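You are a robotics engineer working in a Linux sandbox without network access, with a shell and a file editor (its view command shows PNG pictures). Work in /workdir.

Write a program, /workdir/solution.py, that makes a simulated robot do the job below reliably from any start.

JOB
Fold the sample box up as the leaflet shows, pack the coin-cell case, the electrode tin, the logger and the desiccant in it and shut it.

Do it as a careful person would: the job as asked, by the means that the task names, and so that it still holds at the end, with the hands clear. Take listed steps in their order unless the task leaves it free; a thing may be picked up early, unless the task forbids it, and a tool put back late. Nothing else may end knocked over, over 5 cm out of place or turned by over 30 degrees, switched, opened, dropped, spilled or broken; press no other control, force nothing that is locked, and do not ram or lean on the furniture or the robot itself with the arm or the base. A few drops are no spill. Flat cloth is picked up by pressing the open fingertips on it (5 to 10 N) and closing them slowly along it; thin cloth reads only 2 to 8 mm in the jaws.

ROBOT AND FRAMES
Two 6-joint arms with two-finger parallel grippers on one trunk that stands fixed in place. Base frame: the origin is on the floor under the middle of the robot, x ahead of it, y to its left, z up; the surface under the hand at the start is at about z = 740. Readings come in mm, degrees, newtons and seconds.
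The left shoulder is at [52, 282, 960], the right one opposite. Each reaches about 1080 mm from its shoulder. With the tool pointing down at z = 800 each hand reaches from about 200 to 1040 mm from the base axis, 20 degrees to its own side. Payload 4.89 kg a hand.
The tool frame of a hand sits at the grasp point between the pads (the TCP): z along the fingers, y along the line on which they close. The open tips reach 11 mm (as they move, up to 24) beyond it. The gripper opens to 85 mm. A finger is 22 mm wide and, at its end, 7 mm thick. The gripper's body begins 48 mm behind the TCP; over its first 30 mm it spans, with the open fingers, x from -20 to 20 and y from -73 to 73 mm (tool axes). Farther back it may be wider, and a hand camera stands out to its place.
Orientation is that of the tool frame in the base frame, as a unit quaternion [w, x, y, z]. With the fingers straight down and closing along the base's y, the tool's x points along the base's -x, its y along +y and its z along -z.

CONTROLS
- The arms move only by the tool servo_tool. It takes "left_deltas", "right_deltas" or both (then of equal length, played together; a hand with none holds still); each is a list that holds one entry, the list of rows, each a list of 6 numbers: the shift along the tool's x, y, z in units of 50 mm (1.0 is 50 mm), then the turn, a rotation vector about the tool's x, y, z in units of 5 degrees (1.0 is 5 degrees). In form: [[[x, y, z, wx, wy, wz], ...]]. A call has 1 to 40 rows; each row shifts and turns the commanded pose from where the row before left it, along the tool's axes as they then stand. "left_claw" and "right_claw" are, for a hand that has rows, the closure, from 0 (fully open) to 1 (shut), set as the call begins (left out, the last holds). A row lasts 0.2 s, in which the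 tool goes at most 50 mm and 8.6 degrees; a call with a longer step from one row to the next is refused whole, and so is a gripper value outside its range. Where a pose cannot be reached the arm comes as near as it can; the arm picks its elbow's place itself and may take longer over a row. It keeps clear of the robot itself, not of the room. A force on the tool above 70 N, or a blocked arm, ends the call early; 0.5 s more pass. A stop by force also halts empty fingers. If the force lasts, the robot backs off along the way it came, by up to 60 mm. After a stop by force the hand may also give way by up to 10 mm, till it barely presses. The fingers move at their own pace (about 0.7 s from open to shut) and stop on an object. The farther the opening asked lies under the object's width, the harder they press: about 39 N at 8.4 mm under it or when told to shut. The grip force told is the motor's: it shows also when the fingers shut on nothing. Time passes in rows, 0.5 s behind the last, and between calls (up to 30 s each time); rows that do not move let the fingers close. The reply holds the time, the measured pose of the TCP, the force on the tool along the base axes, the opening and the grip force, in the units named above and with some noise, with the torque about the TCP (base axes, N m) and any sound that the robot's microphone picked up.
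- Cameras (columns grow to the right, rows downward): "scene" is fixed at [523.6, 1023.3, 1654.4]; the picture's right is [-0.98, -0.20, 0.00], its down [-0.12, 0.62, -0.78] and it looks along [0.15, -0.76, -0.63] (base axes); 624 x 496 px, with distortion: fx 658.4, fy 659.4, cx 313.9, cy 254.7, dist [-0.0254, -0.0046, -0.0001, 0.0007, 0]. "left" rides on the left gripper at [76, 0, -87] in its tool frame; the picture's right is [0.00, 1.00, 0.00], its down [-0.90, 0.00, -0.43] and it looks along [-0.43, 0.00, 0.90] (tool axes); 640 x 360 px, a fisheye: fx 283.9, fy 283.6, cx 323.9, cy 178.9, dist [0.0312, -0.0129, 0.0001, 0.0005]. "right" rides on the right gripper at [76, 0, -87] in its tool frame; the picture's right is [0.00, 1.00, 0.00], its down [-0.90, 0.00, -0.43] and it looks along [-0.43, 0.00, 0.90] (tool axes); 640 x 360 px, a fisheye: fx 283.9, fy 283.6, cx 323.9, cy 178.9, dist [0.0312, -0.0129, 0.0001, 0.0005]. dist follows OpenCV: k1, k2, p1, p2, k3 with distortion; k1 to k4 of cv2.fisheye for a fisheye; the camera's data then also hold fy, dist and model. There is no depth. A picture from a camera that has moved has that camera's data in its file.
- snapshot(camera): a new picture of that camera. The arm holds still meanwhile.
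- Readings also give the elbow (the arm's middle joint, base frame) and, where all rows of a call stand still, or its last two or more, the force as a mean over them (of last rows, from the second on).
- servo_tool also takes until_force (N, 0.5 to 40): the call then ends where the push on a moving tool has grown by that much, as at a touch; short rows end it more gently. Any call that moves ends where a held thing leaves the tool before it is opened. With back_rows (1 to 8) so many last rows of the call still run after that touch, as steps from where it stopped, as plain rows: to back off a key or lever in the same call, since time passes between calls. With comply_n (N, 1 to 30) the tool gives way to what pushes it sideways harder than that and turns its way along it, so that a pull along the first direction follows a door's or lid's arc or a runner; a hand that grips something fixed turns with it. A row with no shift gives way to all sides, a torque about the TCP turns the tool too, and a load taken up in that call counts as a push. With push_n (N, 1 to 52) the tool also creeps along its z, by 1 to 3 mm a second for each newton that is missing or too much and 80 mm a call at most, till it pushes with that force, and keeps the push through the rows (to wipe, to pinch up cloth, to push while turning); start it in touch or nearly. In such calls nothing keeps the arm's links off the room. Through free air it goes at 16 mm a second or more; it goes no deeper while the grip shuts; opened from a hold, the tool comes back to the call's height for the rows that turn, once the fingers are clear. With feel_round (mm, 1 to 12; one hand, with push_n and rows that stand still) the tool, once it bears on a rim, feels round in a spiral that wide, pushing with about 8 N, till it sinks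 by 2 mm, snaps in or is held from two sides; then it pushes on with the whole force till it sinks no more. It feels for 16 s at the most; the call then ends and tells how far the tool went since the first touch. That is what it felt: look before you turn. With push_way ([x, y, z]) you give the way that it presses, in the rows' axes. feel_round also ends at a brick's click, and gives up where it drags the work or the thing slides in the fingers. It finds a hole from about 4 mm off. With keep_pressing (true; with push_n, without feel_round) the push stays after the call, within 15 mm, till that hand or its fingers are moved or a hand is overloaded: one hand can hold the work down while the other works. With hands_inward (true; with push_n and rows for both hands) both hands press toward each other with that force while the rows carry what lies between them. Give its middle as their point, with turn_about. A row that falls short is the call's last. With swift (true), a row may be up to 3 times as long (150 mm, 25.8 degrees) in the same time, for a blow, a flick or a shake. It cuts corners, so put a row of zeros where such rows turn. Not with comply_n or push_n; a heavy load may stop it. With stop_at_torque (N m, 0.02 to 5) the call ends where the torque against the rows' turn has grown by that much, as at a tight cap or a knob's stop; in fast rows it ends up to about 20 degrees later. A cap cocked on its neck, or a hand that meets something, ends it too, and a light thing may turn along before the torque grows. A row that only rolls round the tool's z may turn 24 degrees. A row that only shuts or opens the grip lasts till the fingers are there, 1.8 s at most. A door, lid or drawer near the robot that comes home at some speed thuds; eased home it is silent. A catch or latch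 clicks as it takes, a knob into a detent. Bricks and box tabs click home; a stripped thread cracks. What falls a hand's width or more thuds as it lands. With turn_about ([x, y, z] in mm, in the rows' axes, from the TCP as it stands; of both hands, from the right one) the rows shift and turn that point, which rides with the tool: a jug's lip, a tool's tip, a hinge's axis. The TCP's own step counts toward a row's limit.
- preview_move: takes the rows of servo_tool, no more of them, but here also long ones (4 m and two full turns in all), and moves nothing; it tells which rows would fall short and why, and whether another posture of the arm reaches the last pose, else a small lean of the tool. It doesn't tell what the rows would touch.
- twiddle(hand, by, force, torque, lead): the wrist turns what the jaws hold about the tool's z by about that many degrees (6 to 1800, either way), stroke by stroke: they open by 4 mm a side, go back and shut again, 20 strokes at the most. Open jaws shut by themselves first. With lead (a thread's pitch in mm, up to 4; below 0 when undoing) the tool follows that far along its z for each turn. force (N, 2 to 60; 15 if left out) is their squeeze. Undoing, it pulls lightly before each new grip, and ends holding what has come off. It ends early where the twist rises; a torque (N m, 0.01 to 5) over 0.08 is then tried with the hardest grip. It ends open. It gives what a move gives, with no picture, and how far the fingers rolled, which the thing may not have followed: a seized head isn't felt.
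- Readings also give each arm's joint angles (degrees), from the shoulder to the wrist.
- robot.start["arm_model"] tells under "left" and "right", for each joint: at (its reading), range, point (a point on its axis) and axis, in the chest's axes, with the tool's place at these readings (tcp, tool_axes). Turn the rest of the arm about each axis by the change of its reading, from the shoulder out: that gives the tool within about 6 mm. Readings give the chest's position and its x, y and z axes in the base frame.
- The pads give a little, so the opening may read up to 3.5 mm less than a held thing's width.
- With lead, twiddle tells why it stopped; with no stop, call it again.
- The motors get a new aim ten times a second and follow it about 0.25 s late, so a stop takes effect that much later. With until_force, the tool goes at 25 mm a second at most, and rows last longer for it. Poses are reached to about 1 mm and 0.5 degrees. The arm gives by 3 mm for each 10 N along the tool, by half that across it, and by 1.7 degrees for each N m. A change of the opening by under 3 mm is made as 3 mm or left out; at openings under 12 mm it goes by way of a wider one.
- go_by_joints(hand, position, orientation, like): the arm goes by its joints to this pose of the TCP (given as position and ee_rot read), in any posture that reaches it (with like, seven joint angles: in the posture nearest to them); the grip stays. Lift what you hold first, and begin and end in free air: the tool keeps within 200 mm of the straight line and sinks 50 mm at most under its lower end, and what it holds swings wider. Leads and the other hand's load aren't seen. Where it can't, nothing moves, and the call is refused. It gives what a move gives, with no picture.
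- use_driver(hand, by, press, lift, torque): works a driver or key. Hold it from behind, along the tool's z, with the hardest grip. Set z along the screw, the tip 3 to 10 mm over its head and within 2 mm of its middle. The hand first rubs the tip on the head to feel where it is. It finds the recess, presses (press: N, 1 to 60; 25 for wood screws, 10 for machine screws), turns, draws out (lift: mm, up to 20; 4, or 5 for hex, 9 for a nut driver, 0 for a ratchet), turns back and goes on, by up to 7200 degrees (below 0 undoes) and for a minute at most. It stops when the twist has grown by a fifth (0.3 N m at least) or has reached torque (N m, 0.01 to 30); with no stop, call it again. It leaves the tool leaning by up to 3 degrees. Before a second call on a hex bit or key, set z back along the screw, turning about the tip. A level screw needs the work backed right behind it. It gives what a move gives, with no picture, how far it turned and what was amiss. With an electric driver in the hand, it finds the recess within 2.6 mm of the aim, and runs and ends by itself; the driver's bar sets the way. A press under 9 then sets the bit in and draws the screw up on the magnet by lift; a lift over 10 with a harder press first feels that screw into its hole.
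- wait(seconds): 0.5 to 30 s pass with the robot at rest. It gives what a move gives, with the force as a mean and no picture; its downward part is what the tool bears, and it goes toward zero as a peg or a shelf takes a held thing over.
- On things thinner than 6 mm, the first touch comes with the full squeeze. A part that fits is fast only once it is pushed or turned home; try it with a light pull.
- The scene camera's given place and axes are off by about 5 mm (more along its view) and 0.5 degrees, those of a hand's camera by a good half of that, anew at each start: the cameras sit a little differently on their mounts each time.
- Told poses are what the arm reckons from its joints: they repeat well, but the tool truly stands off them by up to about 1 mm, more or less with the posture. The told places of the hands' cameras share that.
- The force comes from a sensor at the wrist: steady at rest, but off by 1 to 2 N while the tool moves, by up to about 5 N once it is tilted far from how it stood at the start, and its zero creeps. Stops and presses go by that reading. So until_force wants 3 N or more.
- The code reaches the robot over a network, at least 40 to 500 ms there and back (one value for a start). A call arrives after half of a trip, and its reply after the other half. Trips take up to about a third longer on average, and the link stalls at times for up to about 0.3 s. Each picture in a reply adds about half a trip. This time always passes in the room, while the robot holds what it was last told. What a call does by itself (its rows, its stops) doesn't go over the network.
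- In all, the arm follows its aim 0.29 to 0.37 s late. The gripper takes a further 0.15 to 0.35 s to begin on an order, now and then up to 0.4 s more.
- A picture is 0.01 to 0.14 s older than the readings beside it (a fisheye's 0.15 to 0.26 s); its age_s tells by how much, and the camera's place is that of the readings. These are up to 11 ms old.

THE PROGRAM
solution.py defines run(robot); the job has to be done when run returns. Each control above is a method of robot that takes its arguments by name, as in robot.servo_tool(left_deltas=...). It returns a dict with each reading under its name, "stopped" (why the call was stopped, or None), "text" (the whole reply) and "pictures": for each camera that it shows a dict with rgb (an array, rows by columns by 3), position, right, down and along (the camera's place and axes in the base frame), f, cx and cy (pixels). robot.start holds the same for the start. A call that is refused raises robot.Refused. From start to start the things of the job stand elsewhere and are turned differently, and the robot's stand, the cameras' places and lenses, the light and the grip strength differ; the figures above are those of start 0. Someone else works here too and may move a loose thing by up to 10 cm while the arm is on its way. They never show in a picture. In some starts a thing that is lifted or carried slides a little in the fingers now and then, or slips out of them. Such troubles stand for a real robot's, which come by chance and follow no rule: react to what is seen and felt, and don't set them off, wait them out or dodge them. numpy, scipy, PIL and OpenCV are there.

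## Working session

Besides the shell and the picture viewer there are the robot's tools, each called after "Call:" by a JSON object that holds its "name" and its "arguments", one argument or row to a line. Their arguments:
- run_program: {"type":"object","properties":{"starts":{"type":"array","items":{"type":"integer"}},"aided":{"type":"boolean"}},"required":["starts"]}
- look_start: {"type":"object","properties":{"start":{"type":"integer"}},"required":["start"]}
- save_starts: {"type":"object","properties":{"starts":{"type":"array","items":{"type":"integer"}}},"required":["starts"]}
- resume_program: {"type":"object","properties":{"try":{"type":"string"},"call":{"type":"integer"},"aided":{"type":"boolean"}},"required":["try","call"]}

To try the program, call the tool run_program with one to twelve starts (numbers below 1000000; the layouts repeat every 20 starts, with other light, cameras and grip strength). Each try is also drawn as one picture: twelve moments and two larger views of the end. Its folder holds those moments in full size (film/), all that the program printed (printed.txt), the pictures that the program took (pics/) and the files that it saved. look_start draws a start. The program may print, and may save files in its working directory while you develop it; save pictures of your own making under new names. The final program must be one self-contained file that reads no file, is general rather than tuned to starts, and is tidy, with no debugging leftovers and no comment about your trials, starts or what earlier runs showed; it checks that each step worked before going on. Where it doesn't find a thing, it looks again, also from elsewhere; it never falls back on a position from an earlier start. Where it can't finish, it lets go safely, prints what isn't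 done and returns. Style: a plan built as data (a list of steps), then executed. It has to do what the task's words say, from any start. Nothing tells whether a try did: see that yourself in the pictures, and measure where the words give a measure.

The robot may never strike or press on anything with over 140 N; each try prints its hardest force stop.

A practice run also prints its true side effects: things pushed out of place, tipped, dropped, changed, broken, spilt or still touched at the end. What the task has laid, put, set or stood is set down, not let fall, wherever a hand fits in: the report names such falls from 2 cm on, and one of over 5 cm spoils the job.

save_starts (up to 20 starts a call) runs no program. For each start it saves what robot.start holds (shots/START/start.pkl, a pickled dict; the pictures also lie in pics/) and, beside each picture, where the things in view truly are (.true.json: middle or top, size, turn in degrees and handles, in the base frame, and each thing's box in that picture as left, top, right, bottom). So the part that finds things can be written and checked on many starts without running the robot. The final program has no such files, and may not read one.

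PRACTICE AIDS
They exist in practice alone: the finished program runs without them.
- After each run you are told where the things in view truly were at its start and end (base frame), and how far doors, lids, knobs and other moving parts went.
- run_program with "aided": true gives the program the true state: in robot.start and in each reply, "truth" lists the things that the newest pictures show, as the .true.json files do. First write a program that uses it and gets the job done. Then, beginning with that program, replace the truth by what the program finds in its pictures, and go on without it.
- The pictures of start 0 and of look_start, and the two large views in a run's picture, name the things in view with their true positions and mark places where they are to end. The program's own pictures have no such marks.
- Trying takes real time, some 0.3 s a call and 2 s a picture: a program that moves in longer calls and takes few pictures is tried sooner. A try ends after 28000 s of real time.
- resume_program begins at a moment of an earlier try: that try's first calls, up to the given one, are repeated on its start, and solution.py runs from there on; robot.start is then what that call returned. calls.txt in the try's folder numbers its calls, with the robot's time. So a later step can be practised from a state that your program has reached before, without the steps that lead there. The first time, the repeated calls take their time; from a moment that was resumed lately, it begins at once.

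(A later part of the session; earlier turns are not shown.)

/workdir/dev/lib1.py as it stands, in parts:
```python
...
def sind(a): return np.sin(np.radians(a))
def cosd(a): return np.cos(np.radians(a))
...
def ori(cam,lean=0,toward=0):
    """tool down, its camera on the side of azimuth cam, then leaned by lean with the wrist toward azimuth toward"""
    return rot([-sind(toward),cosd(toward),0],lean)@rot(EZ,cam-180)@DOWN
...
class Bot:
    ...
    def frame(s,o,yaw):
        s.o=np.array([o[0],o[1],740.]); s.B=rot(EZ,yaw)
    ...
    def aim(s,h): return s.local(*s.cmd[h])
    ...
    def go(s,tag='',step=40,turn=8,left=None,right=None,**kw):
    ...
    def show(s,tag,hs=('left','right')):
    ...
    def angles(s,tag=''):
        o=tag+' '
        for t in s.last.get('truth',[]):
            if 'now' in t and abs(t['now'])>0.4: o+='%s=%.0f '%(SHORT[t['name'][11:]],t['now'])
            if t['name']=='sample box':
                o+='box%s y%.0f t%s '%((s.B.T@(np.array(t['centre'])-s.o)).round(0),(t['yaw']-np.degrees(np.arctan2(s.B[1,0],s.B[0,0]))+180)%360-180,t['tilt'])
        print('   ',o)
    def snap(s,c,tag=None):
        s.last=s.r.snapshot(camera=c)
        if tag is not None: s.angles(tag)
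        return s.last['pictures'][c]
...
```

Call:
{"name": "run_program", "arguments": {
  "starts": [12],
  "aided": true
}}

```text
start 12: the program ran to its end; ended at 31 s after 19 calls; force stops 0; side effects: sample box is still touched; picture: runs/006_start12/film.png
truly, at the start (base frame, mm): sample box middle [535.0, -12.0, 741.0], turned -1.0 degrees; coin-cell case middle [697.0, -307.0, 748.0], turned 79.0 degrees; sample box inside top [535.0, -10.0, 743.0], turned -1.0 degrees; electrode tin middle [610.0, -288.0, 749.0], turned 47.0 degrees; logger middle [853.0, 273.0, 748.0], turned 90.0 degrees; desiccant middle [751.0, 183.0, 748.0], turned 65.0 degrees; sample box right front ear middle [644.0, -128.0, 741.0], turned to -0.0 degrees (shut 90.0, open 0.0); sample box right lid wing middle [637.0, 215.0, 741.0], turned to 0.0 degrees (shut 90.0, open 0.0); sample box inner wall middle [534.0, -184.0, 741.0], turned to -0.0 degrees (shut 90.0, open 0.0); sample box lid middle [537.0, 213.0, 741.0], turned to 0.0 degrees (shut 90.0, open 0.0); sample box right back ear middle [646.0, 102.0, 741.0], turned to 0.0 degrees (shut 90.0, open 0.0); sample box wall top middle [534.0, -155.0, 741.0], turned to -0.0 degrees (shut 90.0, open 0.0); sample box back wall middle [536.0, 103.0, 741.0], turned to -0.0 degrees (shut 90.0, open 0.0); sample box lid flap middle [538.0, 318.0, 741.0], turned to 0.0 degrees (shut 90.0, open 0.0); sample box front wall middle [534.0, -126.0, 741.0], turned to -0.0 degrees (shut 90.0, open 0.0); sample box left lid wing middle [438.0, 217.0, 741.0], turned to 0.0 degrees (shut 90.0, open 0.0)
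truly, at the end (base frame, mm): sample box middle [522.0, -6.0, 741.0], turned -5.0 degrees; coin-cell case middle [697.0, -307.0, 748.0], turned 79.0 degrees; sample box inside top [522.0, -5.0, 743.0], turned -5.0 degrees; electrode tin middle [610.0, -288.0, 749.0], turned 47.0 degrees; logger middle [853.0, 273.0, 748.0], turned 90.0 degrees; desiccant middle [751.0, 183.0, 748.0], turned 65.0 degrees; sample box back wall middle [533.0, 108.0, 741.0], turned to 0.0 degrees (shut 90.0, open 0.0); sample box right side middle [631.0, -17.0, 742.0], turned to 0.0 degrees (shut 90.0, open 0.0); sample box left side middle [413.0, 4.0, 742.0], turned to 0.1 degrees (shut 90.0, open 0.0); sample box right front ear middle [621.0, -131.0, 742.0], turned to 0.0 degrees (shut 90.0, open 0.0); sample box left back ear middle [424.0, 117.0, 742.0], turned to 0.1 degrees (shut 90.0, open 0.0); sample box right back ear middle [642.0, 97.0, 742.0], turned to 0.0 degrees (shut 90.0, open 0.0); sample box front wall middle [512.0, -121.0, 742.0], turned to 0.0 degrees (shut 90.0, open 0.0); sample box lid middle [543.0, 217.0, 741.0], turned to -0.0 degrees (shut 90.0, open 0.0); sample box left front ear middle [403.0, -111.0, 742.0], turned to -0.0 degrees (shut 90.0, open 0.0); sample box wall top middle [509.0, -150.0, 742.0], turned to -0.0 degrees (shut 90.0, open 0.0)
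truly, parts that move: sample box right front ear turns from 90 (shut) to 0 (open) degrees: -0 at the start, -0 to -0 on the way, 0 at the end; sample box right lid wing turns from 90 (shut) to 0 (open) degrees: 0 at the start, 0 to 0 on the way, 0 at the end; sample box inner wall turns from 90 (shut) to 0 (open) degrees: -0 at the start, -0 to -0 on the way, -0 at the end; sample box lid turns from 90 (shut) to 0 (open) degrees: 0 at the start, 0 to 0 on the way, -0 at the end; sample box right back ear turns from 90 (shut) to 0 (open) degrees: 0 at the start, 0 to 0 on the way, 0 at the end; sample box wall top turns from 90 (shut) to 0 (open) degrees: -0 at the start, -0 to -0 on the way, -0 at the end; sample box back wall turns from 90 (shut) to 0 (open) degrees: -0 at the start, -0 to 0.1 on the way, 0 at the end; sample box lid flap turns from 90 (shut) to 0 (open) degrees: 0 at the start, 0 to 0 on the way, 0 at the end
over |l [-20.1  44.7   9.9] F[-1.2  0.5  1. ] |r [155.  -40.2   8.6] F[ 0.5  0.1 -0.2] 
hold |l [-20.1  44.9  -3.9] F[-0.9  0.1  1.1] touch
press |l [-20.2  45.   -4.5] e[-0.   0.2  7.4] a0.2 F[-4.6  0.5 18.2] 
table |r [155.1 -40.1   0.3] F[ 0.2  0.8 -0.1] touch
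off |r [149.  -39.8   0.5] F[ 0.5  0.4 -0.6] 
edge |r [132.  -40.2   0.4] F[ 0.7  0.1 -0.7] touch
bite |r [131.4 -39.8   0.4] F[ 0.3  0.4 -0.9] 
     box[-13.   6.   1.] y-4 t0 
arc10 |r [130.2 -39.6   7. ] F[-0.3 -0.3 -1. ] 
    nosnap box[-13.   6.   1.] y-4 t0 
     box[-13.   6.   1.] y-4 t0 
arc25 |r [127.3 -40.   15.6] F[ 0.1  0.  -0.9] 
    nosnap box[-13.   6.   1.] y-4 t0 
     box[-13.   6.   1.] y-4 t0 
arc45 |r [120.3 -40.2  25.7] F[-0.5 -0.1 -1.1] 
    nosnap box[-13.   6.   1.] y-4 t0 
     box[-13.   6.   1.] y-4 t0 
away |r [159.9 -39.7  29.8] F[-0.8 -0.6 -0.4] 
     box[-13.   6.   1.] y-4 t0 
    later box[-13.   6.   1.] y-4 t0 
     box[-13.   6.   1.] y-4 t0
```

```bash
cd /workdir/runs/006_start12; ls pics film; cat calls.txt | head -12; python3 -c "
from PIL import Image
import glob
f=sorted(glob.glob('pics/*right.png'))
W=Image.new('RGB',(1280,720+360))
for i,k in enumerate([f[1],f[-1]]):
    W.paste(Image.open(k),((i%2)*640,(i//2)*360))
g=sorted(glob.glob('film/*'))
print(Image.open(g[0]).size)
W.paste(Image.open(g[5]),(0,360)); W.paste(Image.open(sorted(glob.glob('pics/*scene.png'))[-1]),(640,360))
W.crop((0,0,1280,860)).save('/workdir/pics/a.png')
"
```

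```text
film:
00_0s.png
01_6s.png
02_6s.png
03_11s.png
04_17s.png
05_17s.png
06_24s.png
07_24s.png
08_31s.png
09_31s.png
10_31s.png
11_31s.png

pics:
000_left.json
000_left.png
000_right.json
000_right.png
000_scene.json
000_scene.png
011_right.json
011_right.png
013_right.json
013_right.png
015_right.json
015_right.png
018_right.json
018_right.png
020_right.json
020_right.png
023_right.json
023_right.png
024_scene.json
024_scene.png
1 3.5 s servo_tool
2 6.2 s servo_tool
3 7.8 s servo_tool
4 9.8 s servo_tool
5 11.4 s servo_tool
6 16.0 s servo_tool
7 17.2 s servo_tool
8 17.3 s snapshot
9 18.9 s servo_tool
10 19.0 s snapshot
11 21.0 s servo_tool
12 21.1 s snapshot
(640, 400)
```

View /workdir/pics/a.png

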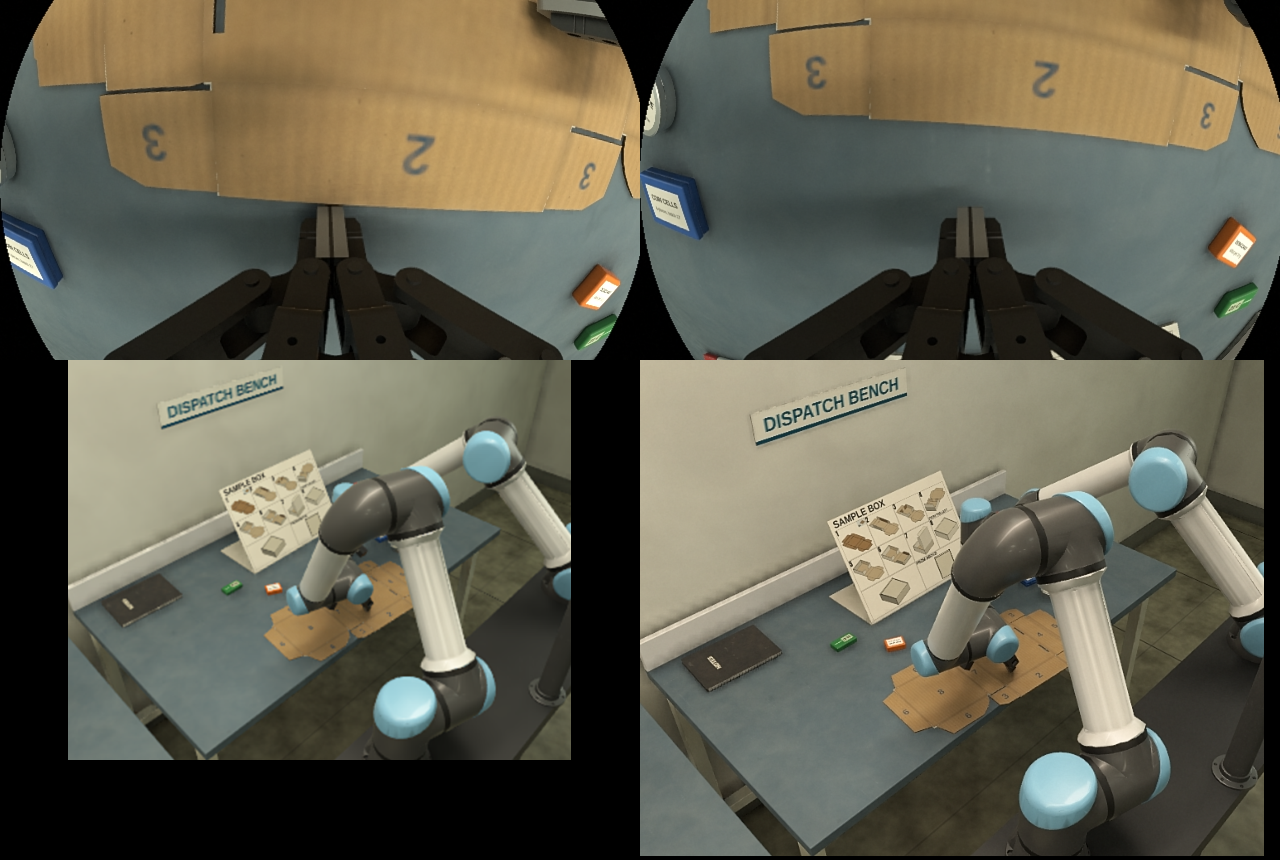

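```bash
cd /workdir/dev && cat > t3.py <<'EOF'
def run(robot):
    b=Bot(robot); b.frame([535,-12],-1)
    QH=ori(90,25,90); QF=ori(180)
    b.go(None,left=[((-20,45,60),QH),((-20,45,10),None)],right=[((155,-40,60),QF),((155,-40,8),None)],left_claw=0,right_claw=1)
    b.go(None,left=[((-20,45,-15),None)],step=2,until_force=4)
    t,Q=b.aim('left'); b.go('press',left=[(t-[0,0,8],None)],step=2)
    b.snap('right','')
    b.go(None,right=[((148,-40,0.8),None)],step=2)
    for x in (146,145,144,143,142):
        b.go(None,right=[((x,-40,0.8),None)],step=2); b.show('x%d'%x); b.angles()
    b.go('press',left=[(t-[0,0,16],None)],step=2)
    for x in (141,140,139,136):
        b.go(None,right=[((x,-40,0.8),None)],step=3); b.show('x%d'%x); b.angles()
    b.go(None,right=[((160,-40,30),None)])
    t,Q=b.aim('left')
    for dx in (1,2,4,8,16):
        b.go('drag',left=[(t+[dx,0,0],None)],step=2); b.angles()
EOF
cat lib1.py t3.py > ../solution.py
```

```text
(no output)
```

Call:
{"name": "run_program", "arguments": {
  "starts": [12],
  "aided": true
}}

```text
start 12: the program ran to its end; ended at 28 s after 21 calls; force stops 0; side effects: sample box is still touched; picture: runs/007_start12/film.png
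truly, at the start (base frame, mm): sample box middle [535.0, -12.0, 741.0], turned -1.0 degrees; coin-cell case middle [697.0, -307.0, 748.0], turned 79.0 degrees; sample box inside top [535.0, -10.0, 743.0], turned -1.0 degrees; electrode tin middle [610.0, -288.0, 749.0], turned 47.0 degrees; logger middle [853.0, 273.0, 748.0], turned 90.0 degrees; desiccant middle [751.0, 183.0, 748.0], turned 65.0 degrees; sample box right front ear middle [644.0, -128.0, 741.0], turned to -0.0 degrees (shut 90.0, open 0.0); sample box right lid wing middle [637.0, 215.0, 741.0], turned to 0.0 degrees (shut 90.0, open 0.0); sample box inner wall middle [534.0, -184.0, 741.0], turned to -0.0 degrees (shut 90.0, open 0.0); sample box lid middle [537.0, 213.0, 741.0], turned to 0.0 degrees (shut 90.0, open 0.0); sample box right back ear middle [646.0, 102.0, 741.0], turned to 0.0 degrees (shut 90.0, open 0.0); sample box wall top middle [534.0, -155.0, 741.0], turned to -0.0 degrees (shut 90.0, open 0.0); sample box back wall middle [536.0, 103.0, 741.0], turned to -0.0 degrees (shut 90.0, open 0.0); sample box lid flap middle [538.0, 318.0, 741.0], turned to 0.0 degrees (shut 90.0, open 0.0); sample box front wall middle [534.0, -126.0, 741.0], turned to -0.0 degrees (shut 90.0, open 0.0); sample box left lid wing middle [438.0, 217.0, 741.0], turned to 0.0 degrees (shut 90.0, open 0.0)
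truly, at the end (base frame, mm): sample box middle [544.0, -11.0, 741.0], turned -1.0 degrees; coin-cell case middle [697.0, -307.0, 748.0], turned 79.0 degrees; sample box inside top [544.0, -9.0, 743.0], turned -1.0 degrees; electrode tin middle [610.0, -288.0, 749.0], turned 47.0 degrees; logger middle [853.0, 273.0, 748.0], turned 90.0 degrees; desiccant middle [751.0, 183.0, 748.0], turned 65.0 degrees; sample box back wall middle [546.0, 104.0, 742.0], turned to 0.3 degrees (shut 90.0, open 0.0); sample box right side middle [653.0, -13.0, 742.0], turned to 0.1 degrees (shut 90.0, open 0.0); sample box right front ear middle [651.0, -128.0, 742.0], turned to 0.3 degrees (shut 90.0, open 0.0); sample box left side middle [434.0, -9.0, 742.0], turned to 0.2 degrees (shut 90.0, open 0.0); sample box left back ear middle [436.0, 105.0, 742.0], turned to 0.2 degrees (shut 90.0, open 0.0); sample box right back ear middle [655.0, 102.0, 742.0], turned to 0.4 degrees (shut 90.0, open 0.0); sample box front wall middle [542.0, -126.0, 742.0], turned to 0.7 degrees (shut 90.0, open 0.0); sample box lid middle [548.0, 213.0, 742.0], turned to -0.3 degrees (shut 90.0, open 0.0); sample box wall top middle [541.0, -155.0, 742.0], turned to -0.1 degrees (shut 90.0, open 0.0); sample box left front ear middle [432.0, -124.0, 742.0], turned to 0.7 degrees (shut 90.0, open 0.0)
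truly, parts that move: sample box right front ear turns from 90 (shut) to 0 (open) degrees: -0 at the start, -0 to 0.3 on the way, 0.3 at the end; sample box right lid wing turns from 90 (shut) to 0 (open) degrees: 0 at the start, 0 to 0 on the way, 0 at the end; sample box inner wall turns from 90 (shut) to 0 (open) degrees: -0 at the start, -0 to -0 on the way, -0 at the end; sample box lid turns from 90 (shut) to 0 (open) degrees: 0 at the start, -0.3 to 0 on the way, -0.3 at the end; sample box right back ear turns from 90 (shut) to 0 (open) degrees: 0 at the start, 0 to 0.4 on the way, 0.4 at the end; sample box wall top turns from 90 (shut) to 0 (open) degrees: -0 at the start, -0.1 to -0 on the way, -0.1 at the end; sample box back wall turns from 90 (shut) to 0 (open) degrees: -0 at the start, -0 to 0.3 on the way, 0.3 at the end; sample box lid flap turns from 90 (shut) to 0 (open) degrees: 0 at the start, 0 to 0 on the way, 0 at the end
press |l [-20.2  45.   -4.5] e[-0.   0.2  7.4] a0.2 F[-4.6  0.5 18.2] 
     box[0. 0. 1.] y0 t0 
x146 |l [-20.1  45.   -4.5] e[0.1 0.2 7.4] a0.2 F[-4.2  0.6 18.2] |r [146.9 -40.    2.3] e[0.9 0.  1.5] a0.4 F[ 4.1 -0.7 -0.6] 
     box[0. 0. 1.] y0 t0 
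x145 |l [-20.1  44.9  -4.5] e[0.1 0.1 7.4] a0.2 F[-4.5  0.3 18.3] |r [146.9 -39.7   2.1] e[1.9 0.3 1.3] a0.6 F[ 5.7 -0.6 -0.6] 
     box[0. 0. 1.] y0 t0 
x144 |l [-20.2  44.9  -4.5] e[-0.1  0.1  7.4] a0.3 F[-4.8  0.7 18.1] |r [146.4 -40.3   2.1] e[ 2.4 -0.3  1.3] a0.7 F[ 7.1 -1.  -0.7] 
     box[0. 0. 1.] y0 t0 
x143 |l [-20.4  44.8  -4.6] e[-0.3 -0.   7.3] a0.4 F[-4.9  0.  18.5] |r [145.6 -40.1   2.3] e[ 2.6 -0.1  1.5] a0.7 F[ 8.3 -1.4 -0.4] 
     box[0. 0. 1.] y0 t0 
x142 |l [-20.5  44.7  -4.6] e[-0.3 -0.1  7.3] a0.6 F[-4.8 -0.4 18.4] |r [145.  -39.7   2.3] e[3.  0.3 1.5] a0.8 F[ 9.1 -0.8 -0.7] 
     box[-1. -0.  1.] y0 t0 
press |l [-20.5  44.6  -4.9] e[-0.3 -0.2 15. ] a0.6 F[-8.4  1.1 39. ] 
x141 |l [-20.5  44.6  -5. ] e[-0.3 -0.2 14.9] a0.6 F[-8.6  0.9 39.3] |r [144.8 -40.4   3.5] e[ 3.8 -0.4  2.7] a1.0 F[12.6  0.   0. ] 
     box[-1. -0.  1.] y0 t0 RS=1 
x140 |l [-20.5  44.6  -5. ] e[-0.3 -0.2 14.9] a0.6 F[-8.7  1.3 39.4] |r [144.7 -40.5   3.5] e[ 4.7 -0.5  2.7] a1.2 F[14.6 -0.9 -0.4] 
     box[-1. -0.  1.] y0 t0 RS=1 
x139 |l [-20.6  44.6  -5. ] e[-0.5 -0.3 14.9] a0.9 F[-8.8  0.5 39.4] |r [144.1 -41.1   3.6] e[ 5.1 -1.1  2.8] a1.2 F[16.1  0.1  0. ] 
     box[-2. -0.  1.] y0 t0 RS=1 
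x136 |l [-20.8  44.   -5.1] e[-0.6 -0.8 14.8] a1.1 F[-7.4  0.1 38.2] |r [134.9 -39.6   3.1] e[-1.1  0.4  2.3] a0.5 F[1.3 0.2 0.9] 
     box[-2. -0.  1.] y-1 t0 
drag |l [-20.7  44.   -5.1] e[-1.6 -0.9 14.8] a1.0 F[-9.4 -1.3 39.8] 
     box[-2. -0.  1.] y-1 t0 
drag |l [-19.7  44.   -5.2] e[-1.5 -0.9 14.7] a1.1 F[-10.5  -1.   39.9] 
     box[-2. -0.  1.] y-1 t0 
drag |l [-18.4  43.6  -5.6] e[-2.3 -1.3 14.4] a1.3 F[-12.8  -2.9  38.6] 
     box[-2. -0.  1.] y-1 t0 
drag |l [-15.3  43.9  -5.9] e[-3.2 -1.  14. ] a1.2 F[-14.5  -2.7  36.6] 
     box[0. 0. 1.] y0 t0 
drag |l [-7.  44.8 -5.9] e[-2.9 -0.1 14. ] a1.2 F[-14.4  -0.4  36.4] 
     box[9. 1. 1.] y0 t0 FW=1 LFE=1
```

```bash
cd /workdir/dev && cat > t3.py <<'EOF'
def run(robot):
    b=Bot(robot); b.frame([535,-12],-1)
    QH=ori(90,25,90); QF=ori(180)
    b.go(None,left=[((-20,45,60),QH),((-20,45,10),None)],right=[((155,-40,60),QF),((155,-40,8),None)],left_claw=0,right_claw=1)
    b.go(None,left=[((-20,45,-15),None)],step=2,until_force=4)
    t,Q=b.aim('left'); b.go('press',left=[(t-[0,0,12],None)],step=2)
    b.snap('right','')
    b.go('low',right=[((152,-40,-0.7),None)],step=2)
    b.go('bite',right=[((144,-40,-1.2),None)],step=2)
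    r=49
    for a0,a1 in ((0,5),(5,10),(10,25),(25,45)):
        b.go('arc%d'%a1,right=[((84+11+r*cosd(a),-40,-1.2+r*sind(a)),None) for a in np.arange(a0+2.5,a1+.1,2.5)])
        b.angles()
    b.snap('right','')
    b.go('away',right=[((160,-40,30),None)],step=10); b.snap('right','')
    robot.wait(seconds=5); b.snap('right','later')
EOF
cat lib1.py t3.py > ../solution.py
```

```text
(no output)
```

Call:
{"name": "run_program", "arguments": {
  "starts": [12],
  "aided": true
}}

```text
start 12: the program ran to its end; ended at 26 s after 15 calls; force stops 0; side effects: sample box is still touched; picture: runs/008_start12/film.png
truly, at the start (base frame, mm): sample box middle [535.0, -12.0, 741.0], turned -1.0 degrees; coin-cell case middle [697.0, -307.0, 748.0], turned 79.0 degrees; sample box inside top [535.0, -10.0, 743.0], turned -1.0 degrees; electrode tin middle [610.0, -288.0, 749.0], turned 47.0 degrees; logger middle [853.0, 273.0, 748.0], turned 90.0 degrees; desiccant middle [751.0, 183.0, 748.0], turned 65.0 degrees; sample box right front ear middle [644.0, -128.0, 741.0], turned to -0.0 degrees (shut 90.0, open 0.0); sample box right lid wing middle [637.0, 215.0, 741.0], turned to 0.0 degrees (shut 90.0, open 0.0); sample box inner wall middle [534.0, -184.0, 741.0], turned to -0.0 degrees (shut 90.0, open 0.0); sample box lid middle [537.0, 213.0, 741.0], turned to 0.0 degrees (shut 90.0, open 0.0); sample box right back ear middle [646.0, 102.0, 741.0], turned to 0.0 degrees (shut 90.0, open 0.0); sample box wall top middle [534.0, -155.0, 741.0], turned to -0.0 degrees (shut 90.0, open 0.0); sample box back wall middle [536.0, 103.0, 741.0], turned to -0.0 degrees (shut 90.0, open 0.0); sample box lid flap middle [538.0,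 318.0, 741.0], turned to 0.0 degrees (shut 90.0, open 0.0); sample box front wall middle [534.0, -126.0, 741.0], turned to -0.0 degrees (shut 90.0, open 0.0); sample box left lid wing middle [438.0, 217.0, 741.0], turned to 0.0 degrees (shut 90.0, open 0.0)
truly, at the end (base frame, mm): sample box middle [535.0, -12.0, 741.0], turned -1.0 degrees; coin-cell case middle [697.0, -307.0, 748.0], turned 79.0 degrees; sample box inside top [535.0, -10.0, 743.0], turned -1.0 degrees; electrode tin middle [610.0, -288.0, 749.0], turned 47.0 degrees; logger middle [853.0, 273.0, 748.0], turned 90.0 degrees; desiccant middle [751.0, 183.0, 748.0], turned 65.0 degrees; sample box back wall middle [537.0, 103.0, 741.0], turned to 0.1 degrees (shut 90.0, open 0.0); sample box right side middle [645.0, -13.0, 742.0], turned to 0.2 degrees (shut 90.0, open 0.0); sample box right front ear middle [643.0, -128.0, 742.0], turned to -0.0 degrees (shut 90.0, open 0.0); sample box left side middle [426.0, -11.0, 742.0], turned to 0.1 degrees (shut 90.0, open 0.0); sample box left back ear middle [427.0, 104.0, 742.0], turned to 0.1 degrees (shut 90.0, open 0.0); sample box right back ear middle [646.0, 101.0, 742.0], turned to 0.1 degrees (shut 90.0, open 0.0); sample box front wall middle [534.0, -127.0, 742.0], turned to -0.0 degrees (shut 90.0, open 0.0); sample box lid middle [538.0, 212.0, 742.0], turned to -0.1 degrees (shut 90.0, open 0.0); sample box left lid wing middle [439.0, 217.0, 742.0], turned to 0.0 degrees (shut 90.0, open 0.0); sample box left front ear middle [424.0, -126.0, 742.0], turned to -0.0 degrees (shut 90.0, open 0.0)
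truly, parts that move: sample box right front ear turns from 90 (shut) to 0 (open) degrees: -0 at the start, -0 to -0 on the way, -0 at the end; sample box right lid wing turns from 90 (shut) to 0 (open) degrees: 0 at the start, 0 to 0 on the way, 0 at the end; sample box inner wall turns from 90 (shut) to 0 (open) degrees: -0 at the start, -0 to -0 on the way, -0 at the end; sample box lid turns from 90 (shut) to 0 (open) degrees: 0 at the start, -0.1 to 0 on the way, -0.1 at the end; sample box right back ear turns from 90 (shut) to 0 (open) degrees: 0 at the start, 0 to 0.1 on the way, 0.1 at the end; sample box wall top turns from 90 (shut) to 0 (open) degrees: -0 at the start, -0 to -0 on the way, -0 at the end; sample box back wall turns from 90 (shut) to 0 (open) degrees: -0 at the start, -0 to 0.1 on the way, 0.1 at the end; sample box lid flap turns from 90 (shut) to 0 (open) degrees: 0 at the start, 0 to 0 on the way, 0 at the end
press |l [-20.   44.7  -4.9] e[ 0.1 -0.  11. ] a0.1 F[-6.5  0.9 28.6] 
     box[0. 0. 1.] y0 t0 
low |r [152.2 -40.1   0.4] F[-1.  -0.5 -0.6] 
bite |r [146.7 -40.    1. ] e[2.7 0.  2.2] a0.7 F[ 8.7  0.2 -0.5] 
arc5 |r [146.5 -40.3   4.6] e[ 2.6 -0.3  1.5] a0.8 F[ 9.3  0.1 -1.7] 
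     box[0. 0. 1.] y0 t0 RS=4 
arc10 |r [145.5 -40.7   8. ] e[ 2.2 -0.7  0.7] a0.6 F[ 8.  -1.1 -2.7] 
     box[0. 0. 1.] y0 t0 RS=8 
arc25 |r [139.  -40.   20.7] F[ 0.3 -0.2 -1.4] 
     box[0. 0. 1.] y0 t0 
arc45 |r [129.2 -39.5  34.1] F[ 0.6 -0.4 -1. ] 
     box[0. 0. 1.] y0 t0 
     box[0. 0. 1.] y0 t0 
away |r [159.9 -40.   31.2] F[-0.3  0.1 -1.4] 
     box[0. 0. 1.] y0 t0 
    later box[0. 0. 1.] y0 t0
```

```bash
cd /workdir/dev && cat > t3.py <<'EOF'
def run(robot):
    b=Bot(robot); b.frame([535,-12],-1)
    QH=ori(90,25,90); QF=ori(180)
    b.go(None,left=[((-30,45,60),QH),((-30,45,10),None)],right=[((155,-40,60),QF),((155,-40,8),None)],left_claw=0,right_claw=1)
    b.go(None,left=[((-30,45,-15),None)],step=2,until_force=4)
    t,Q=b.aim('left'); b.go('press',left=[(t-[0,0,14],None)],step=2)
    b.snap('right','')
    b.go('low',right=[((152,-40,-2),None)],step=2)
    b.go('bite',right=[((142,-40,-3),None)],step=2)
    r=47
    for a0,a1 in ((0,10),(10,15),(15,20),(20,25),(25,35),(35,45)):
        b.go('arc%d'%a1,right=[((84+11+r*cosd(a),-40,-3+r*sind(a)),None) for a in np.arange(a0+2.5,a1+.1,2.5)])
        b.angles()
    b.snap('right','')
    b.go('away',right=[((160,-40,30),None)],step=10); b.snap('right','')
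    robot.wait(seconds=5); b.snap('right','later')
EOF
cat lib1.py t3.py > ../solution.py
```

```text
(no output)
```

Call:
{"name": "run_program", "arguments": {
  "starts": [12],
  "aided": true
}}

```text
start 12: the program ran to its end; ended at 29 s after 17 calls; force stops 0; side effects: sample box is still touched; picture: runs/009_start12/film.png
truly, at the start (base frame, mm): sample box middle [535.0, -12.0, 741.0], turned -1.0 degrees; coin-cell case middle [697.0, -307.0, 748.0], turned 79.0 degrees; sample box inside top [535.0, -10.0, 743.0], turned -1.0 degrees; electrode tin middle [610.0, -288.0, 749.0], turned 47.0 degrees; logger middle [853.0, 273.0, 748.0], turned 90.0 degrees; desiccant middle [751.0, 183.0, 748.0], turned 65.0 degrees; sample box right front ear middle [644.0, -128.0, 741.0], turned to -0.0 degrees (shut 90.0, open 0.0); sample box right lid wing middle [637.0, 215.0, 741.0], turned to 0.0 degrees (shut 90.0, open 0.0); sample box inner wall middle [534.0, -184.0, 741.0], turned to -0.0 degrees (shut 90.0, open 0.0); sample box lid middle [537.0, 213.0, 741.0], turned to 0.0 degrees (shut 90.0, open 0.0); sample box right back ear middle [646.0, 102.0, 741.0], turned to 0.0 degrees (shut 90.0, open 0.0); sample box wall top middle [534.0, -155.0, 741.0], turned to -0.0 degrees (shut 90.0, open 0.0); sample box back wall middle [536.0, 103.0, 741.0], turned to -0.0 degrees (shut 90.0, open 0.0); sample box lid flap middle [538.0, 318.0, 741.0], turned to 0.0 degrees (shut 90.0, open 0.0); sample box front wall middle [534.0, -126.0, 741.0], turned to -0.0 degrees (shut 90.0, open 0.0); sample box left lid wing middle [438.0, 217.0, 741.0], turned to 0.0 degrees (shut 90.0, open 0.0)
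truly, at the end (base frame, mm): sample box middle [535.0, -12.0, 741.0], turned -1.0 degrees; coin-cell case middle [697.0, -307.0, 748.0], turned 79.0 degrees; sample box inside top [535.0, -10.0, 743.0], turned -1.0 degrees; electrode tin middle [610.0, -288.0, 749.0], turned 47.0 degrees; logger middle [853.0, 273.0, 748.0], turned 90.0 degrees; desiccant middle [751.0, 183.0, 748.0], turned 65.0 degrees; sample box back wall middle [537.0, 103.0, 741.0], turned to 0.2 degrees (shut 90.0, open 0.0); sample box right side middle [644.0, -14.0, 742.0], turned to 0.0 degrees (shut 90.0, open 0.0); sample box left side middle [425.0, -10.0, 742.0], turned to 0.2 degrees (shut 90.0, open 0.0); sample box left back ear middle [427.0, 104.0, 742.0], turned to 0.2 degrees (shut 90.0, open 0.0); sample box right front ear middle [642.0, -129.0, 742.0], turned to -0.0 degrees (shut 90.0, open 0.0); sample box right back ear middle [646.0, 100.0, 742.0], turned to 0.1 degrees (shut 90.0, open 0.0); sample box front wall middle [533.0, -127.0, 742.0], turned to -0.0 degrees (shut 90.0, open 0.0); sample box lid middle [539.0, 212.0, 742.0], turned to -0.1 degrees (shut 90.0, open 0.0); sample box left lid wing middle [439.0, 217.0, 742.0], turned to 0.0 degrees (shut 90.0, open 0.0); sample box left front ear middle [423.0, -125.0, 742.0], turned to -0.0 degrees (shut 90.0, open 0.0)
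truly, parts that move: sample box right front ear turns from 90 (shut) to 0 (open) degrees: -0 at the start, -0 to -0 on the way, -0 at the end; sample box right lid wing turns from 90 (shut) to 0 (open) degrees: 0 at the start, 0 to 0 on the way, 0 at the end; sample box inner wall turns from 90 (shut) to 0 (open) degrees: -0 at the start, -0 to -0 on the way, -0 at the end; sample box lid turns from 90 (shut) to 0 (open) degrees: 0 at the start, -0.1 to 0 on the way, -0.1 at the end; sample box right back ear turns from 90 (shut) to 0 (open) degrees: 0 at the start, 0 to 0.1 on the way, 0.1 at the end; sample box wall top turns from 90 (shut) to 0 (open) degrees: -0 at the start, -0 to -0 on the way, -0 at the end; sample box back wall turns from 90 (shut) to 0 (open) degrees: -0 at the start, -0 to 0.2 on the way, 0.2 at the end; sample box lid flap turns from 90 (shut) to 0 (open) degrees: 0 at the start, 0 to 0 on the way, 0 at the end
press |l [-29.9  45.1  -4.6] e[ 0.2  0.1 13.2] a0.2 F[-5.8 -1.5 33.2] 
     box[0. 0. 1.] y0 t0 
low |r [152.4 -40.    0. ] e[0.4 0.  2. ] a0.3 F[ 0.8 -0.2  2.3] 
bite |r [146.7 -39.8   0.3] e[4.7 0.2 3.3] a1.0 F[12.1  0.   4. ] 
arc10 |r [145.9 -40.7   5.4] e[ 4.6 -0.7  0.2] a1.1 F[11.6 -2.3 -1.7] 
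     box[0. 0. 1.] y0 t0 RS=6 
arc15 |r [144.6 -40.9   9. ] e[ 4.2 -0.9 -0.2] a1.0 F[11.8 -2.5 -3.1] 
     box[0. 0. 1.] y0 t0 RS=10 
arc20 |r [140.  -40.   12.4] F[-0.1 -0.  -0.2] 
     box[-1. -0.  1.] y0 t0 
arc25 |r [137.5 -40.1  16.5] F[-0.1 -0.7  0. ] 
     box[-1. -0.  1.] y0 t0 
arc35 |r [133.9 -39.5  23.4] F[-0.3  0.3 -1.7] 
     box[-1. -0.  1.] y0 t0 
arc45 |r [128.3 -39.9  30.1] F[ 0.1  0.4 -0.5] 
     box[0. 0. 1.] y0 t0 
     box[0. 0. 1.] y0 t0 
away |r [160.2 -39.9  29.5] F[-0.2  0.3  0. ] 
     box[0. 0. 1.] y0 t0 
    later box[0. 0. 1.] y0 t0
```

```bash
cd /workdir/dev && cat > t3.py <<'EOF'
def run(robot):
    b=Bot(robot); b.frame([535,-12],-1)
    QH=ori(90,25,90); QF=ori(180)
    b.go(None,left=[((-30,45,60),QH),((-30,45,10),None)],right=[((155,-40,60),QF),((155,-40,8),None)],left_claw=0,right_claw=1)
    b.go(None,left=[((-30,45,-15),None)],step=2,until_force=4)
    t,Q=b.aim('left'); b.go('press',left=[(t-[0,0,18],None)],step=2)
    b.snap('right','')
    for cam,hw,bite,da,inw in ((180,11,5,10,0),(180,11,5,5,4),(-90,7,5,5,0),(180,11,8,5,0),(-90,7,8,5,4)):
        print('variant',cam,bite,da,inw)
        b.go(None,right=[((160,-40,15),ori(cam)),((152,-40,5),None),((152,-40,-2),None,2)])
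        b.go('bite',right=[((135.5+hw-bite,-40,-3),None)],step=2)
        r=51.5-bite
        b.go('arc',right=[((84+hw+(r-inw*a/30)*cosd(a),-40,-3+r*sind(a)),None) for a in np.arange(da,30.1,da)])
        b.angles()
        b.go(None,right=[((160,-40,30),None)],step=10); b.angles('released')
EOF
cat lib1.py t3.py > ../solution.py
```

```text
(no output)
```

Call:
{"name": "run_program", "arguments": {
  "starts": [12],
  "aided": true
}}

```text
start 12: the program ran to its end; ended at 54 s after 24 calls; force stops 0; side effects: sample box is still touched; picture: runs/010_start12/film.png
truly, at the start (base frame, mm): sample box middle [535.0, -12.0, 741.0], turned -1.0 degrees; coin-cell case middle [697.0, -307.0, 748.0], turned 79.0 degrees; sample box inside top [535.0, -10.0, 743.0], turned -1.0 degrees; electrode tin middle [610.0, -288.0, 749.0], turned 47.0 degrees; logger middle [853.0, 273.0, 748.0], turned 90.0 degrees; desiccant middle [751.0, 183.0, 748.0], turned 65.0 degrees; sample box right front ear middle [644.0, -128.0, 741.0], turned to -0.0 degrees (shut 90.0, open 0.0); sample box right lid wing middle [637.0, 215.0, 741.0], turned to 0.0 degrees (shut 90.0, open 0.0); sample box inner wall middle [534.0, -184.0, 741.0], turned to -0.0 degrees (shut 90.0, open 0.0); sample box lid middle [537.0, 213.0, 741.0], turned to 0.0 degrees (shut 90.0, open 0.0); sample box right back ear middle [646.0, 102.0, 741.0], turned to 0.0 degrees (shut 90.0, open 0.0); sample box wall top middle [534.0, -155.0, 741.0], turned to -0.0 degrees (shut 90.0, open 0.0); sample box back wall middle [536.0, 103.0, 741.0], turned to -0.0 degrees (shut 90.0, open 0.0); sample box lid flap middle [538.0, 318.0, 741.0], turned to 0.0 degrees (shut 90.0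, open 0.0); sample box front wall middle [534.0, -126.0, 741.0], turned to -0.0 degrees (shut 90.0, open 0.0); sample box left lid wing middle [438.0, 217.0, 741.0], turned to 0.0 degrees (shut 90.0, open 0.0)
truly, at the end (base frame, mm): sample box middle [534.0, -12.0, 741.0], turned -2.0 degrees; coin-cell case middle [697.0, -307.0, 748.0], turned 79.0 degrees; sample box inside top [534.0, -11.0, 743.0], turned -2.0 degrees; electrode tin middle [610.0, -288.0, 749.0], turned 47.0 degrees; logger middle [853.0, 273.0, 748.0], turned 90.0 degrees; desiccant middle [751.0, 183.0, 748.0], turned 65.0 degrees; sample box back wall middle [537.0, 102.0, 742.0], turned to 0.3 degrees (shut 90.0, open 0.0); sample box right side middle [642.0, -15.0, 750.0], turned to 19.6 degrees (shut 90.0, open 0.0); sample box left side middle [424.0, -9.0, 742.0], turned to 0.3 degrees (shut 90.0, open 0.0); sample box left back ear middle [427.0, 105.0, 742.0], turned to 0.2 degrees (shut 90.0, open 0.0); sample box right front ear middle [638.0, -130.0, 750.0], turned to -0.0 degrees (shut 90.0, open 0.0); sample box right back ear middle [645.0, 99.0, 750.0], turned to 0.1 degrees (shut 90.0, open 0.0); sample box front wall middle [530.0, -127.0, 742.0], turned to -0.0 degrees (shut 90.0, open 0.0); sample box lid middle [540.0, 212.0, 742.0], turned to -0.3 degrees (shut 90.0, open 0.0); sample box left lid wing middle [441.0, 218.0, 742.0], turned to 0.0 degrees (shut 90.0, open 0.0); sample box left front ear middle [421.0, -124.0, 742.0], turned to -0.0 degrees (shut 90.0, open 0.0)
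truly, parts that move: sample box right front ear turns from 90 (shut) to 0 (open) degrees: -0 at the start, -0 to -0 on the way, -0 at the end; sample box right lid wing turns from 90 (shut) to 0 (open) degrees: 0 at the start, 0 to 0 on the way, 0 at the end; sample box inner wall turns from 90 (shut) to 0 (open) degrees: -0 at the start, -0 to -0 on the way, -0 at the end; sample box lid turns from 90 (shut) to 0 (open) degrees: 0 at the start, -0.3 to 0 on the way, -0.3 at the end; sample box right back ear turns from 90 (shut) to 0 (open) degrees: 0 at the start, 0 to 0.1 on the way, 0.1 at the end; sample box wall top turns from 90 (shut) to 0 (open) degrees: -0 at the start, -0 to -0 on the way, -0 at the end; sample box back wall turns from 90 (shut) to 0 (open) degrees: -0 at the start, -0 to 0.3 on the way, 0.3 at the end; sample box lid flap turns from 90 (shut) to 0 (open) degrees: 0 at the start, 0 to 0 on the way, 0 at the end
press |l [-29.9  45.1  -4.7] e[ 0.2  0.1 17.1] a0.2 F[-8.2 -1.4 43.7] 
     box[0. 0. 1.] y0 t0 
variant 180 5 10 0
bite |r [147.  -40.    0.2] e[ 5.5 -0.   3.2] a1.2 F[13.9 -1.8  3.4] 
arc |r [140.9 -41.4  22.7] e[ 5.6 -1.4  2.5] a1.2 F[15.4 -2.1  0.6] 
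     box[0. 0. 1.] y0 t0 RS=26 
    released box[0. 0. 1.] y0 t0 RS=7 
variant 180 5 5 4
bite |r [145.6 -39.8   0.4] e[4.1 0.2 3.4] a0.9 F[11.7  0.6  4. ] 
arc |r [137.  -40.5  23. ] e[ 5.1 -0.5  2.8] a1.0 F[15.5  0.1  3.2] 
     box[-1. -0.  1.] y0 t0 RS=34 
    released box[0. 0. 1.] y0 t0 RS=12 
variant -90 5 5 0
bite |r [145.6 -40.3   0.7] e[ 8.1 -0.3  3.7] a1.3 F[19.6 -1.5  2.6] 
arc |r [135.7 -40.4  21.9] e[ 4.4 -0.4  1.7] a0.8 F[11.5 -1.   1.9] 
     box[-1. -0.  1.] y0 t0 RS=39 
    released box[-1. -0.  1.] y0 t0 RS=15 
variant 180 8 5 0
bite |r [143.7 -39.9   0.3] e[5.2 0.1 3.3] a0.9 F[11.8  0.   3.4] 
arc |r [134.9 -39.9  18.6] e[ 2.2  0.1 -0.1] a0.4 F[ 6.1  0.6 -2.1] 
     box[-1. -0.  1.] y0 t0 RS=38 
    released box[-1. -0.  1.] y0 t0 RS=17 
variant -90 8 5 4
bite |r [143.7 -40.5   2.3] e[ 9.2 -0.5  5.3] a0.9 F[21.1 -0.9  5. ] 
arc |r [130.9 -40.6  22.9] e[ 5.7 -0.6  4.2] a0.5 F[11.8 -2.5  4.8] 
     box[-1. -0.  1.] y-1 t0 RS=47 
    released box[-1. -0.  1.] y-1 t0 RS=20
```

```bash
cd /workdir/dev && cat > t3.py <<'EOF'
def run(robot):
    b=Bot(robot); b.frame([534,-12],-1.5)
    b.snap('right','')
    QF=ori(180)
    for th in (60,75,90,105,120,135,150,165,175):
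        b.go(None,right=[((160,-40,40),QF),((160,-40,8),None)])
        way=[]
        for a in np.arange(25,th+.1,5):
            if a<=90: way.append(((84+11+51*cosd(a)+1.5*sind(a),-40,max(8,35*sind(a))),None))
            else: way.append(((84+11+35*cosd(a)+1.5*sind(a),-40,1.5+35*sind(a)-1.5*cosd(a)),None))
        b.go('to%d'%th,right=way); b.angles()
        if th==120: b.last=robot.wait(seconds=10); b.show('held',['right'])
        b.go(None,right=[((130,-40,60),None),((160,-40,60),None)],step=15); b.angles('released')
        if th in (90,150): b.last=robot.wait(seconds=20); b.angles('later')
    b.snap('right','')
EOF
cat lib1.py t3.py > ../solution.py
```

```text
(no output)
```

Call:
{"name": "resume_program", "arguments": {
  "try": "010_start12",
  "call": 24,
  "aided": true
}}

```text
start 12: the program ran to its end; ended at 180 s after 32 calls; force stops 0; side effects: sample box is still touched; picture: runs/011_start12/film.png
truly, at the start (base frame, mm): sample box middle [535.0, -12.0, 741.0], turned -1.0 degrees; coin-cell case middle [697.0, -307.0, 748.0], turned 79.0 degrees; sample box inside top [535.0, -10.0, 743.0], turned -1.0 degrees; electrode tin middle [610.0, -288.0, 749.0], turned 47.0 degrees; logger middle [853.0, 273.0, 748.0], turned 90.0 degrees; desiccant middle [751.0, 183.0, 748.0], turned 65.0 degrees; sample box right front ear middle [644.0, -128.0, 741.0], turned to -0.0 degrees (shut 90.0, open 0.0); sample box right lid wing middle [637.0, 215.0, 741.0], turned to 0.0 degrees (shut 90.0, open 0.0); sample box inner wall middle [534.0, -184.0, 741.0], turned to -0.0 degrees (shut 90.0, open 0.0); sample box lid middle [537.0, 213.0, 741.0], turned to 0.0 degrees (shut 90.0, open 0.0); sample box right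 back ear middle [646.0, 102.0, 741.0], turned to 0.0 degrees (shut 90.0, open 0.0); sample box wall top middle [534.0, -155.0, 741.0], turned to -0.0 degrees (shut 90.0, open 0.0); sample box back wall middle [536.0, 103.0, 741.0], turned to -0.0 degrees (shut 90.0, open 0.0); sample box lid flap middle [538.0, 318.0, 741.0], turned to 0.0 degrees (shut 90.0, open 0.0); sample box front wall middle [534.0, -126.0, 741.0], turned to -0.0 degrees (shut 90.0, open 0.0); sample box left lid wing middle [438.0, 217.0, 741.0], turned to 0.0 degrees (shut 90.0, open 0.0)
truly, at the end (base frame, mm): sample box middle [536.0, -12.0, 741.0], turned -1.0 degrees; coin-cell case middle [697.0, -307.0, 748.0], turned 79.0 degrees; sample box inside top [536.0, -10.0, 743.0], turned -1.0 degrees; electrode tin middle [610.0, -288.0, 749.0], turned 47.0 degrees; logger middle [853.0, 273.0, 748.0], turned 90.0 degrees; desiccant middle [751.0, 183.0, 748.0], turned 65.0 degrees; sample box back wall middle [538.0, 103.0, 742.0], turned to 0.4 degrees (shut 90.0, open 0.0); sample box left side middle [426.0, -9.0, 742.0], turned to 0.4 degrees (shut 90.0, open 0.0); sample box left back ear middle [429.0, 105.0, 742.0], turned to 0.4 degrees (shut 90.0, open 0.0); sample box right side middle [621.0, -14.0, 767.0], turned to 86.2 degrees (shut 90.0, open 0.0); sample box right front ear middle [635.0, -124.0, 766.0], turned to -33.3 degrees (shut 90.0, open 0.0); sample box right back ear middle [639.0, 96.0, 766.0], turned to -33.3 degrees (shut 90.0, open 0.0); sample box front wall middle [533.0, -126.0, 742.0], turned to -0.0 degrees (shut 90.0, open 0.0); sample box lid middle [541.0, 213.0, 742.0], turned to -0.4 degrees (shut 90.0, open 0.0); sample box left lid wing middle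 [442.0, 218.0, 742.0], turned to -0.0 degrees (shut 90.0, open 0.0); sample box left front ear middle [423.0, -124.0, 742.0], turned to -0.0 degrees (shut 90.0, open 0.0)
truly, parts that move: sample box right front ear turns from 90 (shut) to 0 (open) degrees: -0 at the start, -54.4 to -0 on the way, -33.3 at the end; sample box right lid wing turns from 90 (shut) to 0 (open) degrees: 0 at the start, 0 to 0 on the way, 0 at the end; sample box inner wall turns from 90 (shut) to 0 (open) degrees: -0 at the start, -0 to -0 on the way, -0 at the end; sample box lid turns from 90 (shut) to 0 (open) degrees: 0 at the start, -0.4 to 0 on the way, -0.4 at the end; sample box right back ear turns from 90 (shut) to 0 (open) degrees: 0 at the start, -54.4 to 0.1 on the way, -33.3 at the end; sample box wall top turns from 90 (shut) to 0 (open) degrees: -0 at the start, -0 to -0 on the way, -0 at the end; sample box back wall turns from 90 (shut) to 0 (open) degrees: -0 at the start, -0 to 0.4 on the way, 0.4 at the end; sample box lid flap turns from 90 (shut) to 0 (open) degrees: 0 at the start, 0 to 0 on the way, 0 at the end
     box[0. 0. 1.] y-0 t0 RS=20 
to60 |r [128.8 -39.5  37.5] e[7.1 0.5 7.2] a1.4 F[16.5  0.7 10.4] 
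     box[0. 0. 1.] y-0 t0 RS=50 
    released box[0. 0. 1.] y-0 t0 RS=22 
to75 |r [111.4 -40.5  35.3] e[ 1.7 -0.5  1.5] a0.5 F[4.2 0.  1.4] 
     box[0. 0. 1.] y-0 t0 RS=73 
    released box[0. 0. 1.] y-0 t0 RS=34 
to90 |r [ 98.2 -40.2  36.3] e[ 1.7 -0.2  1.3] a0.5 F[ 3.6 -0.6  0.5] 
     box[0. 0. 1.] y-0 t0 RS=88 
    released box[0. 0. 1.] y-0 t0 RS=43 
    later box[1. 0. 1.] y0 t0 RS=43 
to105 |r [ 88.6 -40.2  35.8] F[ 5.6 -0.8 -1.7] 
     box[1. 0. 1.] y0 t0 RS=104 
    released box[1. 0. 1.] y0 t0 RS=51 
to120 |r [ 80.7 -39.9  33.8] e[1.9 0.1 1.2] a0.5 F[ 5.4 -0.4 -0.7] 
     box[1. 0. 1.] y0 t0 RS=118 
held |r [ 80.  -39.6  33.6] e[1.2 0.4 1. ] a0.5 F[ 4.6 -0.5 -0.9] 
    released box[1. 0. 1.] y0 t0 RS=70 
to135 |r [ 72.3 -39.7  29.6] e[0.9 0.3 2.3] a0.5 F[4.4 0.4 0.8] 
     box[1. 0. 1.] y0 t0 RS=133 
    released box[1. 0. 1.] y0 t0 RS=73 
to150 |r [ 68.9 -39.9  26. ] e[3.5 0.1 5.7] a0.8 F[ 8.1 -0.4  7.8] 
     box[1. 0. 1.] y0 t0 RS=140 RFE=-10 RBE=-10 
    released box[1. 0. 1.] y0 t0 RS=77 
    later box[1. 0. 1.] y0 t0 RS=77 
to165 |r [ 66.7 -40.3  22.5] e[ 5.1 -0.3 10.5] a1.0 F[ 9.9 -1.3 16.5] 
     box[1. 0. 1.] y0 t0 RS=147 RFE=-26 RBE=-26 
    released box[1. 0. 1.] y0 t0 RS=82 RFE=-11 RBE=-11 
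to175 |r [ 63.7 -40.1  18.2] e[ 3.4 -0.1 12.2] a0.5 F[ 3.4 -2.5 21.5] 
     box[2. 0. 1.] y0 t0 RS=155 RFE=-54 RBE=-54 
    released box[2. 0. 1.] y0 t0 RS=86 RFE=-33 RBE=-33 
     box[2. 0. 1.] y0 t0 RS=86 RFE=-33 RBE=-33
```

```bash
cd /workdir/dev && cat > t3.py <<'EOF'
def run(robot):
    b=Bot(robot); b.frame([535,-12],-1)
    QH=ori(90,25,90); QF=ori(180)
    b.go(None,left=[((30,45,60),QH),((30,45,10),None)],right=[((-155,-40,60),QF),((-155,-40,8),None)],left_claw=0,right_claw=1)
    b.go(None,left=[((30,45,-15),None)],step=2,until_force=4)
    t,Q=b.aim('left'); b.go('press',left=[(t-[0,0,16],None)],step=2)
    b.snap('left','')
    b.go(None,right=[((-152,-40,-2),None,2)])
    b.go('bite',right=[((-(135+11-6),-40,-2),None)],step=2)
    r=51-6
    b.go('arc',right=[((-(84+11+r*cosd(a)),-40,-2+r*sind(a)),None) for a in np.arange(10,40.1,10)]); b.snap('right','')
    for th,w in ((120,1),(120,3),(120,6),(120,10),(120,20),(120,30),(120,30),(134,20),(134,30)):
        b.go(None,right=[((-160,-40,40),QF),((-160,-40,8),None)])
        way=[]
        for a in np.arange(th%10+20,th+.1,10):
            if a<=90: way.append(((-(84+11+51*cosd(a)+1.5*sind(a)),-40,max(8,35*sind(a))),None))
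            else: way.append(((-(84+11+35*cosd(a)+1.5*sind(a)-1.5),-40,0.5+35*sind(a)-1.5*cosd(a)),None))
        b.go(None,right=way)
        b.last=robot.wait(seconds=w); b.show('held %d'%w,['right']); b.angles()
        b.go(None,right=[((-130,-40,60),None),((-160,-40,60),None)],step=15); b.angles('released')
    b.last=robot.wait(seconds=30); b.angles('later')
EOF
cat lib1.py t3.py > ../solution.py
```

```text
(no output)
```

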